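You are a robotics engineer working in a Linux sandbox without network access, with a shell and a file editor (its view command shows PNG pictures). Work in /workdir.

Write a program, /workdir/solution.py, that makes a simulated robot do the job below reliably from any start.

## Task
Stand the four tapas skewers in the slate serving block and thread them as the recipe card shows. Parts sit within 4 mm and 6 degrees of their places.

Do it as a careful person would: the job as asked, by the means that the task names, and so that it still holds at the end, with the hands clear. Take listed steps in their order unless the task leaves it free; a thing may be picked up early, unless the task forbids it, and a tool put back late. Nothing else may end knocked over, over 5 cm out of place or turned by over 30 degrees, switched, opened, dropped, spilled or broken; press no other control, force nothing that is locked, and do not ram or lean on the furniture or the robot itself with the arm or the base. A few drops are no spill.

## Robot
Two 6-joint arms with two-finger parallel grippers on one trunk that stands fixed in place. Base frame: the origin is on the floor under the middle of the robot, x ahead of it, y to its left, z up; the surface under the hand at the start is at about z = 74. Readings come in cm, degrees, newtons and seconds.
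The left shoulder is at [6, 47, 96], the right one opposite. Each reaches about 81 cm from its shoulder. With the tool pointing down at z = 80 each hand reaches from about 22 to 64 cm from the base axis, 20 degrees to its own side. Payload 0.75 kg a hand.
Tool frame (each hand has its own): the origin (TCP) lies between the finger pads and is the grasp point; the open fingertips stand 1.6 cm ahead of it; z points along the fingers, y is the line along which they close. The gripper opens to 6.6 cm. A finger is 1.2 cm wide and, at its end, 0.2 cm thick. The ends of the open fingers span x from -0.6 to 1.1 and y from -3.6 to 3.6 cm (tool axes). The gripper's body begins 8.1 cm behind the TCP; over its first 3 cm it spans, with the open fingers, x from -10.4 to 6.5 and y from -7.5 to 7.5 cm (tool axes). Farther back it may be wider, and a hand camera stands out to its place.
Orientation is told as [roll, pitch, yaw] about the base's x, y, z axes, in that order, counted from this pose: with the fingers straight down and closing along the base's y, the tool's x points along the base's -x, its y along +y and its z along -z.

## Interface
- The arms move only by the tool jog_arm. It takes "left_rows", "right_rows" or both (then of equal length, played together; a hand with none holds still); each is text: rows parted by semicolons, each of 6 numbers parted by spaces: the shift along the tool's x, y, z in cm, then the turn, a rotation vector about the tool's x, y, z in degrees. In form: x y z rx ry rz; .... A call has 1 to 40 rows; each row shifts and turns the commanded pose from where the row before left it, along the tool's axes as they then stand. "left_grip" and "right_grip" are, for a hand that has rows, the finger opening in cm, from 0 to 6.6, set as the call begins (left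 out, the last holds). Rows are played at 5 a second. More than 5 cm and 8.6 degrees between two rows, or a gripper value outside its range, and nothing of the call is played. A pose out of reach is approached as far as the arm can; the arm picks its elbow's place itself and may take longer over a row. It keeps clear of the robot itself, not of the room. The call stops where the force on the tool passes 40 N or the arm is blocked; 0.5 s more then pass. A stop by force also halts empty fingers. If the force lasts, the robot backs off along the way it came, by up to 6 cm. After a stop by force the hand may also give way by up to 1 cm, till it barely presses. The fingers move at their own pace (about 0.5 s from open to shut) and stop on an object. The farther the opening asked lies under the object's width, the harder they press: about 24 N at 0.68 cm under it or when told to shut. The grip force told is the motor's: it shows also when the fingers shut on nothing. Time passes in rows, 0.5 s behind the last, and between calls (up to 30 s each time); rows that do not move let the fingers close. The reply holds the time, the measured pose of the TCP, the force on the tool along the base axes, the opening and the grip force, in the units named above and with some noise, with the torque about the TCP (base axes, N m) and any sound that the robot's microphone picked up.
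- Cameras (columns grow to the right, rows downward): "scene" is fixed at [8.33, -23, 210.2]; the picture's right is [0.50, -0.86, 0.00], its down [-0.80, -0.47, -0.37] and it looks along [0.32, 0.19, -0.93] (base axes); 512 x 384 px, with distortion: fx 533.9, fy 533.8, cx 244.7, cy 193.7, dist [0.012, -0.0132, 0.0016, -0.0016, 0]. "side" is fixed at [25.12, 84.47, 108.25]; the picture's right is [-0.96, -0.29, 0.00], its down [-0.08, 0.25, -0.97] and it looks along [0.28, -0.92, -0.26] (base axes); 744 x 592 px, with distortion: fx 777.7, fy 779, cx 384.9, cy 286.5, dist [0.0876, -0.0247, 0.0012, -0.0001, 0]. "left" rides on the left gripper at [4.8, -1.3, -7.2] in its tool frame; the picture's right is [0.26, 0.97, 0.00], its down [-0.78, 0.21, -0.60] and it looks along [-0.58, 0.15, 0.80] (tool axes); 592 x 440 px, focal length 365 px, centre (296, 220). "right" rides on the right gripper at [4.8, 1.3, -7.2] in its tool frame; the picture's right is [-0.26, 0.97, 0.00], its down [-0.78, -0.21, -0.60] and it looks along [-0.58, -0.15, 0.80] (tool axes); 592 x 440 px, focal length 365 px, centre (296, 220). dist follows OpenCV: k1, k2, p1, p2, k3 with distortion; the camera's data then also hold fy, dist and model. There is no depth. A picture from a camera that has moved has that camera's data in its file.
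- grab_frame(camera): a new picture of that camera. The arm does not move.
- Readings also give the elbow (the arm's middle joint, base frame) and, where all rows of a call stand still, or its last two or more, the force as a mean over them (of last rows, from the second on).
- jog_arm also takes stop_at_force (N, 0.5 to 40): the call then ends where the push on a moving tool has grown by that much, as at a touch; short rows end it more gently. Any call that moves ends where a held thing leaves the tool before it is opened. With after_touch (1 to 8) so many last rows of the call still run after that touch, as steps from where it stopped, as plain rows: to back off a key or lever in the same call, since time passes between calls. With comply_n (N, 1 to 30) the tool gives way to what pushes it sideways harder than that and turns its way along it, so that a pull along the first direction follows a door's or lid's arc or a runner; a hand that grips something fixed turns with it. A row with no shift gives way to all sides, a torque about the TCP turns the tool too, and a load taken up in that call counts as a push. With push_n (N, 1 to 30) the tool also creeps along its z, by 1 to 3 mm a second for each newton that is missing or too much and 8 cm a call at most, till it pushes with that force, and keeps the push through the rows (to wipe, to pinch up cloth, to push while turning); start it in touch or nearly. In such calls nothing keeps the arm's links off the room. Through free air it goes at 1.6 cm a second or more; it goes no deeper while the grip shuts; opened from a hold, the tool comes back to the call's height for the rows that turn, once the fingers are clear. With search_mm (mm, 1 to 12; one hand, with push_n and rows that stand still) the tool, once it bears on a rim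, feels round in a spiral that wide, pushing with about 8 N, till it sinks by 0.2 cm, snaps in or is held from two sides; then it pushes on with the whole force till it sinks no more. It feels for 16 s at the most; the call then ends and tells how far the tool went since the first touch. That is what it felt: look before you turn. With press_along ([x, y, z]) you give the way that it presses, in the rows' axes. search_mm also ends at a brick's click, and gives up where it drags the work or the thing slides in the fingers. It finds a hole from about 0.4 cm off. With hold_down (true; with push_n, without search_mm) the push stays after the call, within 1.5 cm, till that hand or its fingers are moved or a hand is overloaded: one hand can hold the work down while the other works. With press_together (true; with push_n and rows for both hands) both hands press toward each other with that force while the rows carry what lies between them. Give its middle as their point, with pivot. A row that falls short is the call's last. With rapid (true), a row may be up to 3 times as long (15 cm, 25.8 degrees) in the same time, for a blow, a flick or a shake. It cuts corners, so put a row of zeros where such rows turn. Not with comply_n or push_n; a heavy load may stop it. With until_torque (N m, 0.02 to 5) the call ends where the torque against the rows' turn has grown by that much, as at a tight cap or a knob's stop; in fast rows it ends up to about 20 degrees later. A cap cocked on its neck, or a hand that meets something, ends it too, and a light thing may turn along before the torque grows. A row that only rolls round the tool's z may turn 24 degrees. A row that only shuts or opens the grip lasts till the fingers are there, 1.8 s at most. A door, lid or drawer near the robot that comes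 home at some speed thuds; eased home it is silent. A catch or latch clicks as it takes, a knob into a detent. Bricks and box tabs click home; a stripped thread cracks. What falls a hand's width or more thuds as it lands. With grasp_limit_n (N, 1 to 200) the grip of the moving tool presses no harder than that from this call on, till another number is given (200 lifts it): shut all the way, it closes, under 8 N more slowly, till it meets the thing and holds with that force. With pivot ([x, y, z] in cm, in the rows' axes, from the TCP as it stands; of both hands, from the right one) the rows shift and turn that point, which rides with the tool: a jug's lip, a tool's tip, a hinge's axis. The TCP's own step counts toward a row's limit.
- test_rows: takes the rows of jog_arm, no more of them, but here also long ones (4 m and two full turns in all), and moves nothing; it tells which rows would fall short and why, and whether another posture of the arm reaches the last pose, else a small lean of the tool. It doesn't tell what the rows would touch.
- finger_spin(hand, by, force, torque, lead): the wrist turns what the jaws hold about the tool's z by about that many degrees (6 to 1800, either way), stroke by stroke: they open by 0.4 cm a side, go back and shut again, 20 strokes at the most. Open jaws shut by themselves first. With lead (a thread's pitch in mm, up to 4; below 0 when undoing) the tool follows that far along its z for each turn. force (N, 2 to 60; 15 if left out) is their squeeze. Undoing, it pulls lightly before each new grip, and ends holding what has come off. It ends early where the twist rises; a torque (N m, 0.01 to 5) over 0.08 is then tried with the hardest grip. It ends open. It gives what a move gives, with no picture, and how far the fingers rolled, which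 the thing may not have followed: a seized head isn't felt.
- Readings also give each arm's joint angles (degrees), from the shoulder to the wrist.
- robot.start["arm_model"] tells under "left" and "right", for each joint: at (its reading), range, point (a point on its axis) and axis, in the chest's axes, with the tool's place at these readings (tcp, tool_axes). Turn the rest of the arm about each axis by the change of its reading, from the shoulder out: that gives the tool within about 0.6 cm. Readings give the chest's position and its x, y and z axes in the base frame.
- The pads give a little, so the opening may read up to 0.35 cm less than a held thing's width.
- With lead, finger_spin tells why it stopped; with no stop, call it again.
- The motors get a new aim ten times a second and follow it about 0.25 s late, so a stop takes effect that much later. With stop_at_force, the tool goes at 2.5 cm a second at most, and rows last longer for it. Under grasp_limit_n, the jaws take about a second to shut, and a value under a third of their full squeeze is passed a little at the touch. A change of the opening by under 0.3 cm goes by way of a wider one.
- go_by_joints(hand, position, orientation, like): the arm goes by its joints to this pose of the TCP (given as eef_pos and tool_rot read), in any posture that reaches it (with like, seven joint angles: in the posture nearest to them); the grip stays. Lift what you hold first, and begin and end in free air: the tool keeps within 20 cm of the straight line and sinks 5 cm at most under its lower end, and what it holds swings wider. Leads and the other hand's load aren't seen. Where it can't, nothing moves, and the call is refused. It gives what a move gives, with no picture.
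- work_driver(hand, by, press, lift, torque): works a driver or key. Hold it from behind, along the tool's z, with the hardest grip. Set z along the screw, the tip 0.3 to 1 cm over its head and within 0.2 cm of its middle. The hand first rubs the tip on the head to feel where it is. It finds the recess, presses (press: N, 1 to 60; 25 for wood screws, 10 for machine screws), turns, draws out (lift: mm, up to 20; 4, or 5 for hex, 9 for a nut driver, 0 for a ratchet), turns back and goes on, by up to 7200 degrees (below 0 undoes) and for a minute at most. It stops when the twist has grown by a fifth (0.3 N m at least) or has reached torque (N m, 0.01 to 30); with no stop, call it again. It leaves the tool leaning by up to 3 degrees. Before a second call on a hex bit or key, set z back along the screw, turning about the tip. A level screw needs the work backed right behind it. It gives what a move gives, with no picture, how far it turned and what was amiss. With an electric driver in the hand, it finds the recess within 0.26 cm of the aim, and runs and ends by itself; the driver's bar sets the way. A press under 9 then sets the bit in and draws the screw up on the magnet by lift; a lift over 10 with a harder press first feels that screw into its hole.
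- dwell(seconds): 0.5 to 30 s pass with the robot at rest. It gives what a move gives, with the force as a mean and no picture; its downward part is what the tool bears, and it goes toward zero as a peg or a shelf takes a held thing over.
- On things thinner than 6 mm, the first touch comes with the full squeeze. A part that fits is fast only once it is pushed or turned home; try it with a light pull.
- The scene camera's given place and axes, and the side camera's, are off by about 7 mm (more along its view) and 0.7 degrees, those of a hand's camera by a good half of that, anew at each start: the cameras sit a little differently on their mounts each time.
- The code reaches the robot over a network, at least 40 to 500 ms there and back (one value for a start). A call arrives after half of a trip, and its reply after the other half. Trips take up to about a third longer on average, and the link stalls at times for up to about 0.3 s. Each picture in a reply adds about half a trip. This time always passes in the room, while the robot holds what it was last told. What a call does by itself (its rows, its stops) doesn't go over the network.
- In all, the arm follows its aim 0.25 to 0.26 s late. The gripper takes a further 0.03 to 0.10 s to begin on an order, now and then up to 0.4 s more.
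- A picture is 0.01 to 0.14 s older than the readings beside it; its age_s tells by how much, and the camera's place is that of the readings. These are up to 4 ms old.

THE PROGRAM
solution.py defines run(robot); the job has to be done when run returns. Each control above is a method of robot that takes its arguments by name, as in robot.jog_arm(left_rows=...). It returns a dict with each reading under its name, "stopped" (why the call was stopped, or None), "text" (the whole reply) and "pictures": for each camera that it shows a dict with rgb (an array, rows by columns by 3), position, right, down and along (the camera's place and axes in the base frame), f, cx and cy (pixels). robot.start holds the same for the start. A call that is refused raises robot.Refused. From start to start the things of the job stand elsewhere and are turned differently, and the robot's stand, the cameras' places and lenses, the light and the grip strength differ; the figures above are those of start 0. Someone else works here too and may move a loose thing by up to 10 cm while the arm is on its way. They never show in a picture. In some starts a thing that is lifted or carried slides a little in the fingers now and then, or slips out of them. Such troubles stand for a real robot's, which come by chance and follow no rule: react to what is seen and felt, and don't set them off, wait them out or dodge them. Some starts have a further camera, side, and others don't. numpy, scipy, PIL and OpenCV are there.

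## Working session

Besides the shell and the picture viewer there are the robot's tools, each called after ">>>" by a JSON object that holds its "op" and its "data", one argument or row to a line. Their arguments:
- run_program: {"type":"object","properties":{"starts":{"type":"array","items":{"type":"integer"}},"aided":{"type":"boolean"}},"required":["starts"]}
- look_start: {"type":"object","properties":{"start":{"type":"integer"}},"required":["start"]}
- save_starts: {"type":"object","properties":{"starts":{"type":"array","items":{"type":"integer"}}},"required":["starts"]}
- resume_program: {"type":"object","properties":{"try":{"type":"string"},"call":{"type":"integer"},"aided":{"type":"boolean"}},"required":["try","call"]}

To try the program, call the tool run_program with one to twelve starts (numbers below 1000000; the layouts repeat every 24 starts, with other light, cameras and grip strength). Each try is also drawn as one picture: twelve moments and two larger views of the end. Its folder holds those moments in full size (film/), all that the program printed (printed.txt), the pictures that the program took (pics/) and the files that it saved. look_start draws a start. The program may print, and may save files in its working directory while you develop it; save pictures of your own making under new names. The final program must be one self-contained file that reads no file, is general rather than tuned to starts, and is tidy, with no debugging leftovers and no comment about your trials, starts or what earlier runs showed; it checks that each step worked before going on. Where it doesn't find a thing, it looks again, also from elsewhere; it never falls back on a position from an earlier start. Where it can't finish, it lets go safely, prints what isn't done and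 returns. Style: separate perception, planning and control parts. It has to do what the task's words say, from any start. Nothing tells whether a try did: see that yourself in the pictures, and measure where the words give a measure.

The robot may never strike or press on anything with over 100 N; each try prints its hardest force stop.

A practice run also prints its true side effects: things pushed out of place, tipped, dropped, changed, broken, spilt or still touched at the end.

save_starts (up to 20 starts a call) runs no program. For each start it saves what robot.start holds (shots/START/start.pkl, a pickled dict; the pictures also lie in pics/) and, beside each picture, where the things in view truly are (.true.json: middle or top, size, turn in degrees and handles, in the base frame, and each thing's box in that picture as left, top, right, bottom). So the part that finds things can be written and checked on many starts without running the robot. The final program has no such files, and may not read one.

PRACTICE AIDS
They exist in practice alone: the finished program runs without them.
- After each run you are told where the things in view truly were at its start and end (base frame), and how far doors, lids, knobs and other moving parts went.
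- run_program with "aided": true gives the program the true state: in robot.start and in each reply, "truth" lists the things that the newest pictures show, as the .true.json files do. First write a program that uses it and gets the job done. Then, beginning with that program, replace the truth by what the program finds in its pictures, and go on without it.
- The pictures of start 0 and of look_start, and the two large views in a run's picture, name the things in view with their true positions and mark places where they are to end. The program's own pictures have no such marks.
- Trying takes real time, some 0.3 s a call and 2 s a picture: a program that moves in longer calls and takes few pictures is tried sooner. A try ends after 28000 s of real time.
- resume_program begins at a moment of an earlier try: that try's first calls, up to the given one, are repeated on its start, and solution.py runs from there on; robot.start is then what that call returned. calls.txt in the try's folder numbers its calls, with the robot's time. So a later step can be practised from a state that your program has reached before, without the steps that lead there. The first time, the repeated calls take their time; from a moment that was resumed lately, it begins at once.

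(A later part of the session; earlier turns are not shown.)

```bash
cd /workdir; cat src/38_finding.py src/39_table.py; cat tools/t_skewer.py
```

```text
# =============================================================================
# Perception: finding things on the table
# =============================================================================

CELL = 0.5
GRID = np.stack(np.meshgrid(np.arange(16.0, 92.0, CELL), np.arange(-76.0, 70.0, CELL), [0.0], indexing="ij"), -1)[:, :, 0]
WORKTOP = (GRID[..., 0] > 17.2) & (GRID[..., 0] < 82.0) & (GRID[..., 1] > -72.0) & (GRID[..., 1] < 60.0)
HANDLE_EDGES = 1.0
CERTAIN, SURE, LIKELY, SLAB_EDGES = 0.85, 0.78, 0.55, 0.55


def mosaic(views, heights, measure, bodies=()):
    """Maps of the table at given heights: the mean of some measures over the views that show a cell."""
    points = (GRID + np.multiply.outer(heights, UP)).reshape(-1, 3)
    total, maps = np.zeros(len(points)), 0.0
    for view in views:
        seen = view.shows(points, bodies, 0.3)
        sight = place(view.pose) - points[seen]
        weight = sight[:, 2] ** 2 / np.sum(sight * sight, 1)
        values = np.array(measure(view, view.project(points[seen])))
        maps = maps + np.zeros((len(values), len(points)))
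        total[seen] += weight
        maps[:, seen] += weight * values
    return (maps / (total + 0.1)).reshape((-1,) + GRID.shape[:2]).astype(np.float32)


def colours(*names):
    def measure(view, pixels):
        tone = view.tone(pixels)
        return [likeness(tone, name) for name in names]
    return measure


def dark_spots(view, pixels):
    """A measure that shows pale things on a pale board by their bore or their shade."""
    light, strength = tones(view.rgb)[..., 0], []
    for width in (3.0, 8.0):
        smooth = cv2.GaussianBlur(light, (0, 0), width)
        xx, xy, yy = (cv2.Sobel(smooth, -1, 2 - k, k, scale=0.25) for k in range(3))
        strength.append(width**2 * (0.5 * (xx + yy) - np.hypot(0.5 * (xx - yy), xy)))
    return [np.clip(view.sample(pixels, cv2.dilate(np.max(strength, 0), np.ones((7, 7)))) / 0.1, 0.0, 1.0)]


def peaks(merit, count, apart):
    """The highest spots of a map, or of a stack of maps, some way apart: layer, place and merit of each."""
    merit, found = merit.reshape((-1,) + GRID.shape[:2]).copy(), []
    for _ in range(count):
        layer, row, column = np.unravel_index(merit.argmax(), merit.shape)
        found.append((layer, GRID[row, column], merit.max()))
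        merit[:, np.linalg.norm(GRID - GRID[row, column], axis=-1) < apart] = -1.0
    return found


def slab_guesses(views, name, count, bodies=()):
    """The likeliest poses of a flat-topped thing, or of the card by its foot."""
    half = SHAPES[name].half
    height, middle = half[2], np.zeros(3)
    yaws = np.radians(np.arange(0.0, 180.0, 4.0))
    if name == "card":
        height, middle, half, yaws = 0.0, np.array([2.0, 0.0, 0.0]), np.array([2.0, half[1]]), yaws / 2 - np.pi / 4
    colour, wood = mosaic(views, TABLE + height, colours(name, "wood"), bodies)
    steps = np.arange(-50, 51) * CELL
    offsets = np.stack(np.meshgrid(steps, steps, [0.0], indexing="ij"), -1)[:, :, 0]
    merits = []
    for yaw in yaws:
        local = offsets @ about(2, yaw) - middle
        beyond = (np.abs(local[..., :2]) - half[:2]).max(-1)
        inside, around = beyond < -0.3, (beyond > 0.3) & (beyond < 2.5) & ((name != "card") | (local[..., 0] < 0))
        inside, around = np.float32(inside / inside.sum()), np.float32(around / around.sum())
        standing_out = cv2.filter2D(colour, -1, inside - around, borderType=cv2.BORDER_CONSTANT)
        on_wood = cv2.filter2D(wood, -1, around, borderType=cv2.BORDER_CONSTANT)
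        merits.append(standing_out * np.minimum(1.0, 0.1 + 1.5 * on_wood))
    return [frame(spot + TABLE * UP, about(2, yaws[layer])) for layer, spot, _ in peaks(np.array(merits), count, 10.0)]


def bodies_of(things):
    return [body for thing in things for body in thing.bodies()]


def near(thing, spot, distance):
    """Whether a thing is within a distance of a spot, seen from above."""
    return np.linalg.norm((place(thing.pose) - spot)[:2]) < distance


def best_views(views, thing, bodies, count=4):
    """The views that show most of a thing and from nearest, taken from places apart."""
    points = carry(thing.pose, thing.shape.skin[::len(thing.shape.skin) // 24 + 1])
    merits = np.array([view.shows(points, bodies, -0.2).mean() for view in views])
    merits = (merits > 0.15) * merits**2 * [min(view.scale(points.mean(0)), 25.0) for view in views]
    sights, chosen = unit([place(view.pose) - points.mean(0) for view in views]), []
    while len(chosen) < count and merits.max() > 0.0:
        chosen.append(merits.argmax())
        merits *= np.minimum(1.0, 0.4 + 1.5 * np.linalg.norm(sights - sights[chosen[-1]], axis=1))
        merits[chosen] = 0.0
    return [views[index] for index in chosen]


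def covered(spots, things, names, margin):
    """Whether spots lie within a margin of things of some kinds, seen from above; all behind the card counts."""
    within = np.zeros(spots.shape[:-1], bool)
    for thing in (thing for thing in things if thing.name in names):
        x, y, _ = np.moveaxis((spots - place(thing.pose)) * [1.0, 1.0, 0.0], -1, 0)
        if thing.name in SLABS:
            x, y, _ = np.moveaxis(carry(inverse(thing.pose), spots), -1, 0)
        along = x > -margin if thing.name == "card" else np.abs(x) < thing.shape.half[0] + margin
        within |= along & (np.abs(y) < thing.shape.half[1] + margin)
    return within


def support(spots, slabs):
    """The height of what lies under spots."""
    return TABLE + np.max([SHAPES[name].half[2] * covered(spots, slabs, (name,), 0.0)
                           for name in ("block", "rack", "board")], 0)


def above_ground(points, slabs):
    """How far points are from the table and from what stands on it; negative inside."""
    return np.min([points[..., 2] - TABLE] + [slab.shape.parts[0].distance(carry(inverse(slab.pose), points))
                                             for slab in slabs], 0)


def postures(name):
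    """The ways in which a piece can come to rest: on an end, on its side or leaning."""
    standing = about(2, np.radians(np.arange(0.0, 90.0, 15.0 if name == "manchego" else 90.0)))
    lying = about(2, np.radians(np.arange(0.0, 180.0, 15.0))) @ about(1, np.pi / 2)
    return standing, lying, about(2, np.radians(np.arange(0.0, 360.0, 30.0))) @ about(1, np.pi / 4)


def bore_shown(piece, views, bodies):
    """From -1 to 1: whether the piece's bore is dark in the views that should show it."""
    evidence = 0.0
    for view in views:
        sight = place(inverse(piece.pose) @ view.pose)
        end = np.sign(sight[2]) * piece.shape.half[2]
        points = carry(piece.pose, np.concatenate([ring(0.12, end, 4), ring(0.62, end, 8)]))
        if abs(unit(sight)[2]) > 0.4 and view.shows(points, bodies).all():
            light = view.tone(view.project(points))[:, 0]
            evidence += np.clip((np.median(light[4:]) - light[:4].mean()) / 0.15 - 1.0, -1.0, 1.0)
    return evidence / max(len(views), 1)


Find = namedtuple("Find", "merit thing")


def merit_of(find):
    return find.merit


def judge(name, found, views, bodies, slabs, known=False):
    """How credible a fit is, by its edges, its colour and its bore, and by whether it rests on something.

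    Glare or deep shade may hide the colour of a thing that is already known to be there.
    """
    thing = Thing(name, found.pose)
    afloat = above_ground(carry(found.pose, thing.shape.points), slabs).min()
    merit = found.edges + (0.12 * bore_shown(thing, views, bodies) if name in PIECES else 0.0)
    if name == "skewer":
        merit = min(merit, HANDLE_EDGES * np.mean([agreement(Thing("handle", thing.pose), view, bodies) for view in views]))
    merit *= min(1.0, 0.7 * known + found.colour / 0.25) * np.exp(-excess(abs(afloat) - 0.35, 0.5))
    thing.pose = shifted(thing.pose, -afloat * UP)
    return Find(0.0 if covered(place(found.pose)[None], slabs, ("card",), 0.5)[0] else merit, thing)


def identify(name, spot, views, things, known=False):
    """The best find of a piece that lies near a spot, in whichever posture."""
    slabs = [thing for thing in things if thing.name in SLABS]
    piece = Thing(name, frame(spot + (support(spot[None], slabs)[0] + 1.0 - spot[2]) * UP))
    views = best_views(views, piece, bodies_of(things), 5)
    if len(views) < 2 - known:
        return Find(0.0, piece)
    bodies = bodies_of([thing for thing in things if near(thing, spot, thing.shape.extent + 5.0)])
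    first = fit(piece, views, leeway(0.0, 30.0, 1.0, 0.5), 1.5, bodies, reaches=(0.4, 0.25))
    best = judge(name, first, views, bodies, slabs, known)
    for rotations, tilt in zip(postures(name), (2.0, 10.0, 15.0)):
        trials = [fit(Thing(name, frame(place(first.pose), rotation)), views, leeway(tilt, 10.0, 0.5, 0.5), 0.0,
                      bodies, reaches=(0.4, 0.25, 0.14, 0.08)) for rotation in rotations]
        best = max([best] + [judge(name, trial, views, bodies, slabs, known) for trial in trials], key=merit_of)
        if best.merit > SURE or max(trial.edges * min(1.0, trial.colour / 0.25) for trial in trials) < 0.25:
            break
    return best


def piece_spots(views, things, name):
    """Spots where a piece of a kind may lie, the likeliest first."""
    slabs = [thing for thing in things if thing.name in SLABS]
    heights, bodies = support(GRID, slabs), bodies_of(things)
    colour = mosaic(views, heights + 1.3, colours(name), bodies)[0]
    maps = [cv2.GaussianBlur(colour, (0, 0), 1.2) - cv2.GaussianBlur(colour, (0, 0), 5.0)]
    if name == "onion":
        pale = covered(GRID, slabs, ("card",), 3.0) | covered(GRID, slabs, ("board",), 1.0)
        dark = cv2.GaussianBlur(mosaic(views, heights + 1.8, dark_spots, bodies)[0], (0, 0), 0.7)
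        maps = [maps[0] * ~pale, 0.6 * dark * cv2.dilate(colour, np.ones((3, 3)))]
    ground = WORKTOP & ~covered(GRID, slabs, ("card", "rack"), 0.3) & ~covered(GRID, things, PIECES + ("skewer",), 0.5)
    found = [peak for merit in maps for peak in peaks(merit * ground, 16, 2.0)]
    return [spot for _, spot, merit in sorted(found, key=lambda peak: -peak[2]) if merit > 0.08]


def distinct(finds, missing, least):
    """The best finds that have a least merit, no two at one place and no more of a kind than are missing."""
    things = []
    for merit, thing in sorted(finds, key=merit_of, reverse=True):
        if (merit > least and sum(other.name == thing.name for other in things) < missing[thing.name]
                and not any(near(other, place(thing.pose), 1.5) for other in things)):
            things.append(thing)
    return things


def find_pieces(views, things, missing):
    """Pieces that are not among the known things; missing tells how many of each kind."""
    finds = []
    for name in sorted((name for name in PIECES if missing[name] > 0), key=lambda name: name == "onion"):
        for spot in piece_spots(views, things + distinct(finds, missing, SURE), name):
            sure = distinct(finds, missing, SURE)
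            if sum(piece.name == name for piece in sure) >= missing[name]:
                break
            if not any(near(piece, spot, 1.5) for piece in sure):
                finds.append(identify(name, spot, views, things + sure))
    return distinct([find for find in finds if not any(
        near(thing, place(find.thing.pose), 1.2) for thing in things if thing.name in PIECES)], missing, LIKELY)


def share_in_sight(thing, views):
    points = carry(thing.pose, thing.shape.skin)
    return np.any([view.shows(points) for view in views], 0).mean()


def fit_slab(slab, views, bodies):
    return fit(slab, best_views(views, slab, bodies, 6), leeway(0.0, 4.0, 1.5, 0.0), 2.0, bodies,
               reaches=(1.0, 0.5, 0.25, 0.1))


def thin_lines(view, bodies):
    """Two maps of a picture: where no known body is in sight, and where something a few pixels wide is."""
    pixels = np.moveaxis(np.mgrid[:view.size[1]:4, :view.size[0]:4][::-1], 0, -1) + 1.5
    rays = np.concatenate([(pixels - view.centre) / view.focal, np.ones(pixels.shape[:2] + (1,))], -1)
    clear = view.shows(carry(view.pose, 90.0 * rays.reshape(-1, 3)), bodies, 0.3).reshape(rays.shape[:2])
    clear = cv2.resize(np.float32(clear), tuple(view.size))
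    ground = cv2.medianBlur(view.rgb, 11).astype(np.float32)
    strength = np.linalg.norm((view.rgb - ground) @ OPPONENTS, axis=-1) / (0.5 * ground.max(-1) + 15.0)
    strength = cv2.dilate(cv2.GaussianBlur(strength, (0, 0), 1.0), np.ones((5, 5)))
    return np.dstack([clear, clear * np.clip(strength / 0.25 - 0.2, 0.0, 1.0)])


def shaft_guesses(views, things, count):
    """The middles and directions of the likeliest shafts anywhere on the table, at whichever slant."""
    spacing = np.array([0.6, CELL, CELL])
    heights = TABLE + 0.7 + spacing[0] * np.arange(22)
    ground = WORKTOP & ~covered(GRID, things, ("card",), 0.0)
    points, votes = GRID[ground] + np.multiply.outer(heights, UP)[:, None], 0.0
    bodies = bodies_of([thing for thing in things if thing.name == "card" or thing.name not in SLABS])
    for view in views:
        pixels = view.project(points)
        weights = view.within(pixels) * np.minimum(1.0, (30.0 / np.linalg.norm(points - place(view.pose), axis=-1)) ** 3)
        votes = votes + view.sample(pixels, thin_lines(view, bodies)) * weights[..., None]
    volume = np.zeros((len(heights),) + ground.shape)
    volume[:, ground] = votes[..., 1] / (votes[..., 0] + 1.2)
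    cells = np.column_stack(np.unravel_index(np.argsort(-volume, axis=None)[:6000], volume.shape))
    middles = GRID[cells[:, 1], cells[:, 2]] + np.multiply.outer(heights[cells[:, 0]], UP)
    ways = np.concatenate([ring(np.cos(rise), np.sin(rise), int(60 * np.cos(rise)) + 1)
                           for rise in np.radians(np.arange(0.0, 91.0, 6.0))])
    merits = np.zeros((len(ways), len(cells)), np.float32)
    for number, way in enumerate(ways):
        line = cells[:, None] + np.round(np.outer(np.linspace(-3.5, 3.5, 11), np.roll(way, 1) / spacing)).astype(int)
        values = volume.ravel()[np.ravel_multi_index(tuple(line.T), volume.shape, mode="clip")] * (line.T[0] >= 0)
        merits[number] = values.mean(0) - 0.5 * values.std(0)
    guesses = []
    while len(guesses) < count and merits.max() > 0.15:
        way, cell = np.unravel_index(merits.argmax(), merits.shape)
        guesses.append((middles[cell], ways[way]))
        offsets = middles - middles[cell]
        taken = (np.linalg.norm(np.cross(offsets, ways[way]), axis=1) < 1.1) & (np.abs(offsets @ ways[way]) < 4.0)
        merits[:, taken] = 0.0
    return guesses


def skewer_along(middle, way, views, things):
    """The best find of a skewer whose shaft runs through a point, in a direction or against it."""
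    slabs, bodies = [thing for thing in things if thing.name in SLABS], bodies_of(things)
    finds = []
    for pointing, height in itertools.product((way, UP if way[2] > 0.9 else -way), np.arange(2.8, 7.0, 0.8)):
        skewer = Thing("skewer", frame(middle, turn_between(UP, pointing)) @ frame(-height * UP))
        chosen = best_views(views, skewer, bodies)
        if len(chosen) > 1:
            found = fit(skewer, chosen, leeway(4.0, 4.0, 0.4, 0.4), 0.4, bodies, pivot=frame(middle),
                        reaches=(0.4, 0.25, 0.14, 0.08))
            finds.append(judge("skewer", found, chosen, bodies, slabs))
    return max(finds, key=merit_of, default=Find(0.0, None))


def find_skewers(views, things, missing):
    """Skewers that are not among the known things: in the rack, or else wherever they have fallen."""
    rack, finds = next(thing for thing in things if thing.name == "rack"), []
    for along in RACK_HOLES if missing["skewer"] else ():
        skewer = Thing("skewer", rack.pose @ frame((along, 0.0, COLLAR_IN_RACK)))
        if not any(thing.name == "skewer" and near(thing, place(skewer.pose), 1.5) for thing in things):
            finds.append(fit_seated(skewer, best_views(views, skewer, bodies_of(things)), bodies_of(things)))
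    racked = distinct(finds, missing, LIKELY)
    if len(racked) < missing["skewer"]:
        for middle, way in shaft_guesses(views, things + racked, 14):
            if len(distinct(finds, missing, SURE)) < missing["skewer"]:
                finds.append(skewer_along(middle, way, views, things + racked))
    return distinct(finds, missing, LIKELY)


# =============================================================================
# Perception: keeping track of everything on the table
# =============================================================================

class Table:
    """What is known of the slabs, of the loose things and of the stack in each of the block's holes."""

    def __init__(self, slabs):
        self.slabs, self.unsure = slabs, set(slabs)
        self.block, self.rack, self.card = (next(slab for slab in slabs if slab.name == name)
                                            for name in ("block", "rack", "card"))
        self.loose, self.held = [], None
        self.stacks = [[] for _ in BLOCK_HOLES]

    def things(self, but=()):
        return [thing for thing in self.slabs + self.loose + sum(self.stacks, []) if thing not in but]

    def around(self, thing):
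        """The bodies that may hide a thing."""
        reach = 12.0 + thing.shape.extent * (thing.name in SLABS)
        return bodies_of([other for other in self.things(but=[thing])
                          if near(other, place(thing.pose), other.shape.extent + reach)])

    def missing(self):
        """How many things of each kind are not accounted for."""
        known = self.things(but=self.unsure) + [self.held] * (self.held is not None)
        return (Counter(sum(RECIPE, ())) + Counter(slab.name for slab in self.slabs)
                - Counter(thing.name for thing in known))

    def open_holes(self):
        """The holes that still lack the lowest unfinished layer."""
        layer = min(len(stack) for stack in self.stacks)
        return [hole for hole, stack in enumerate(self.stacks) if len(stack) == layer < len(RECIPE)]

    def next_on(self, hole):
        """The thing that belongs in a hole next, posed as it will sit there."""
        names = [layer[hole] for layer in RECIPE[:len(self.stacks[hole]) + 1]]
        halves = [COLLAR_TOP] + [SHAPES[name].half[2] for name in names[1:]]
        height = COLLAR_IN_BLOCK + sum(halves[:-1]) + sum(halves[1:])
        return Thing(names[-1], self.block.pose @ frame((BLOCK_HOLES[hole], 0.0, height)))

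    def foreseen(self, layers, but=None):
        """The table as it will be with so many layers done and one thing out of the way."""
        later = copy.copy(self)
        done = sum(RECIPE[:layers], ())
        later.loose = [thing for thing in self.loose if thing.name not in done and thing is not but]
        later.stacks = [[thing for thing in stack if thing is not but] for stack in self.stacks]
        for hole, stack in enumerate(later.stacks):
            while len(stack) < layers:
                stack.append(later.next_on(hole))
        return later

    def take(self, thing):
        for group in [self.loose] + self.stacks:
            if thing in group:
                group.remove(thing)
        self.held = thing

    def put(self, pose, hole):
        self.held.pose, self.held.put_aside = pose, hole is None
        (self.loose if hole is None else self.stacks[hole]).append(self.held)
        self.held = None

    def update(self, views):
        """Checks the known things that the views show, and searches the views for the missing ones."""
        for slab in self.slabs:
            self.locate(slab, views)
        self.loose = [thing for thing in self.loose if self.confirm(thing, views, self.follow) is not False]
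        if self.block not in self.unsure:
            self.check_stacks(views)
        self.loose += find_skewers(views, self.things(), self.missing())
        self.loose += find_pieces(views, self.things(), self.missing())

    def locate(self, slab, views):
        """Fits a slab to the views where it was, or else wherever it has got to."""
        if share_in_sight(slab, views) < 0.5 and slab not in self.unsure:
            return
        others = [other for other in self.slabs if other is not slab and other not in self.unsure]
        best = fit_slab(slab, views, bodies_of(others))
        if best.edges < SLAB_EDGES:
            guesses = [Thing(slab.name, pose) for pose in slab_guesses(views, slab.name, 4, bodies_of(others))]
            fits = [fit_slab(guess, views, bodies_of(others)) for guess in guesses if share_in_sight(guess, views) > 0.6
                    and not any(near(other, place(guess.pose), 5.0) for other in others)]
            best = max([best] + fits, key=lambda found: found.edges)
        if best.edges < SLAB_EDGES:
            self.unsure.add(slab)
            return
        self.unsure.discard(slab)
        pose = best.pose
        if pose[:3, 0] @ slab.pose[:3, 0] < 0.0:
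            pose = pose @ frame(rotation=about(2, np.pi))
        for thing in sum(self.stacks, []) if slab is self.block else ():
            thing.pose = pose @ inverse(slab.pose) @ thing.pose
        slab.pose = pose

    def confirm(self, thing, views, check):
        """Whether a check finds a thing at its place; None if the views do not show that place well."""
        bodies = self.around(thing)
        views = [view for view in best_views(views, thing, bodies) if view.scale(place(thing.pose)) > 7.0
                 and len(outline(thing.shape, thing.pose, view, bodies).points) > 15]
        if len(views) < 2:
            return None
        found = check(thing, views, bodies)
        if found.merit > LIKELY:
            thing.pose = found.thing.pose
        return bool(found.merit > LIKELY)

    def follow(self, thing, views, bodies):
        if thing.name in PIECES:
            return identify(thing.name, place(thing.pose), views, self.things(but=[thing]), known=True)
        found = fit(thing, views, leeway(3.0, 5.0, 0.5, 0.2), 0.8, bodies)
        if is_lying(thing):
            return judge(thing.name, found, views, bodies, self.slabs)
        return max(fit_seated(thing, views, bodies), fit_seated(Thing(thing.name, found.pose), views, bodies), key=merit_of)

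    def check_stacks(self, views):
        """Takes from each stack what is no longer on top of it, or adds what has fallen into place."""
        for hole, stack in enumerate(self.stacks):
            while stack and self.confirm(stack[-1], views, fit_seated) is False:
                stack.pop()
            while len(stack) < len(RECIPE):
                expected = self.next_on(hole)
                if not self.missing()[expected.name] or not self.confirm(expected, views, fit_seated):
                    break
                stack.append(expected)
            if len(stack) > 1:
                self.confirm(stack[0], views, fit_seated)
from runlib import *
import lib
CASES=[(4,154,206),(4,207,256),(9,148,197),(9,198,246),(12,150,198),(12,199,247)]
_s=skewer_along; LOG=[]
def s2(m,w,V,th):
    f=_s(m,w,V,th); LOG.append((m,w,f)); return f
lib.skewer_along=s2
def trueposes(s):
    fn='/workdir/runs/016_start%d/skewers.pkl'%s
    if not os.path.exists(fn):
        a,b=[c for c in CASES if c[0]==s][0][1],[c for c in CASES if c[0]==s][1][2]
        R=Replay('016_start%d'%s); t=R.table(b); V=views(R,a,b); out=[]; bod=bodies_of(t.things())
        T={tuple(x['centre']):x for k in R.pics(a,b) for x in R.by[k]['truth'] or [] if x['name']=='tapas skewer'}
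        for c,x in T.items():
            c=np.array(c)+[.15,.18,0]; best=None
            for h in range(0,360,6 if x['tilt'] else 360):
                th=Thing('skewer',frame(c,about(2,np.radians(h))@about(1,np.radians(x['tilt'])))@frame(-3.1*UP))
                f=fit(th,best_views(V,th,bod,6),leeway(3,3,.15,.1),.2,bod,pivot=frame(c))
                if best is None or f.edges>best.edges: best=f
            out.append(best.pose); print('true',best.edges,place(best.pose),best.pose[:3,2])
        pickle.dump(out,open(fn,'wb'))
    return [Thing('skewer',p) for p in pickle.load(open(fn,'rb'))]
for s,a,b in (CASES[:3],CASES[:2:-1])[int(sys.argv[1])]:
    R=Replay('016_start%d'%s); t=R.table(b); V=views(R,a,b); S=trueposes(s)
    for k in S:
        LOG.clear(); t0=time.time(); F=find_skewers(V,t.things()+[o for o in S if o is not k],Counter(skewer=1))
        ok=[f.thing is not None and gap(f.thing.pose,k.pose)[0]<.7 and f.thing.pose[:3,2]@k.pose[:3,2]>.98 for m,w,f in LOG]
        print(s,a,place(k.pose).round(),'t%.0f'%np.degrees(tilt_of(k.pose)),'NONE' if not F else 'ok' if gap(F[0].pose,k.pose)[0]<.7 else 'WRONG','%.0fs'%(time.time()-t0),' '.join(('*' if o else '')+'%.0f'%(100*f.merit) for o,(m,w,f) in zip(ok,LOG)),flush=True)
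```

```bash
cd /workdir; ls; wc -l src/*.py; ls tools dev keep runs | head -150
```

```text
dev
keep
pics
py
runs
shots
solution.py
src
start0
tools
view
   212 src/10_geometry.py
   162 src/20_models.py
   191 src/30_views.py
    95 src/32_fitting.py
   141 src/35_calibration.py
    81 src/36_close.py
   304 src/38_finding.py
   129 src/39_table.py
   138 src/40_room.py
    94 src/42_looks.py
   145 src/45_grasps.py
   189 src/47_plan.py
   158 src/50_arm.py
   520 src/60_job.py
  2559 total
dev:
base0.py
base1.py
exp1.py
exp2.py
exp3.py
exp4.py
hooks.py
kin.py
record.py
trace.py

keep:
src_017

runs:
002_start1
004_start0
005_start19
005_start20
005_start5
006_start17
007_start10
009_start18
009_start20
010_start1
010_start11
010_start13
010_start14
010_start15
010_start16
010_start19
010_start2
010_start21
010_start22
010_start23
010_start6
011_start21
012_start20
012_start3
012_start7
013_start20
013_start3
013_start7
014_start20
015_start20
015_start7
016_start12
016_start20
016_start3
016_start4
016_start9
017_start24
017_start25
017_start26
017_start29
017_start30
017_start31
017_start32
017_start35
017_start36
017_start37
017_start38
017_start39
018_start24
018_start29
018_start36
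018_start39
019_start24
019_start29
019_start36
019_start38
020_start24
020_start29
020_start36
020_start39

tools:
_a.py
blockfit.py
both.sh
build.py
bulge.py
calrun.py
carve.py
check.py
colors.py
edit.py
errmodel.py
fingerfit.py
lib.py
mont.py
moves.py
profile_fit.py
rectify.py
runlib.py
shapefit.py
sysid.py
t_cal.py
t_creep.py
t_creep2.py
t_find.py
t_fit.py
t_lag.py
t_mouth.py
t_plan.py
t_scene.py
t_skewer.py
t_steps.py
t_stick.py
truth.py
```

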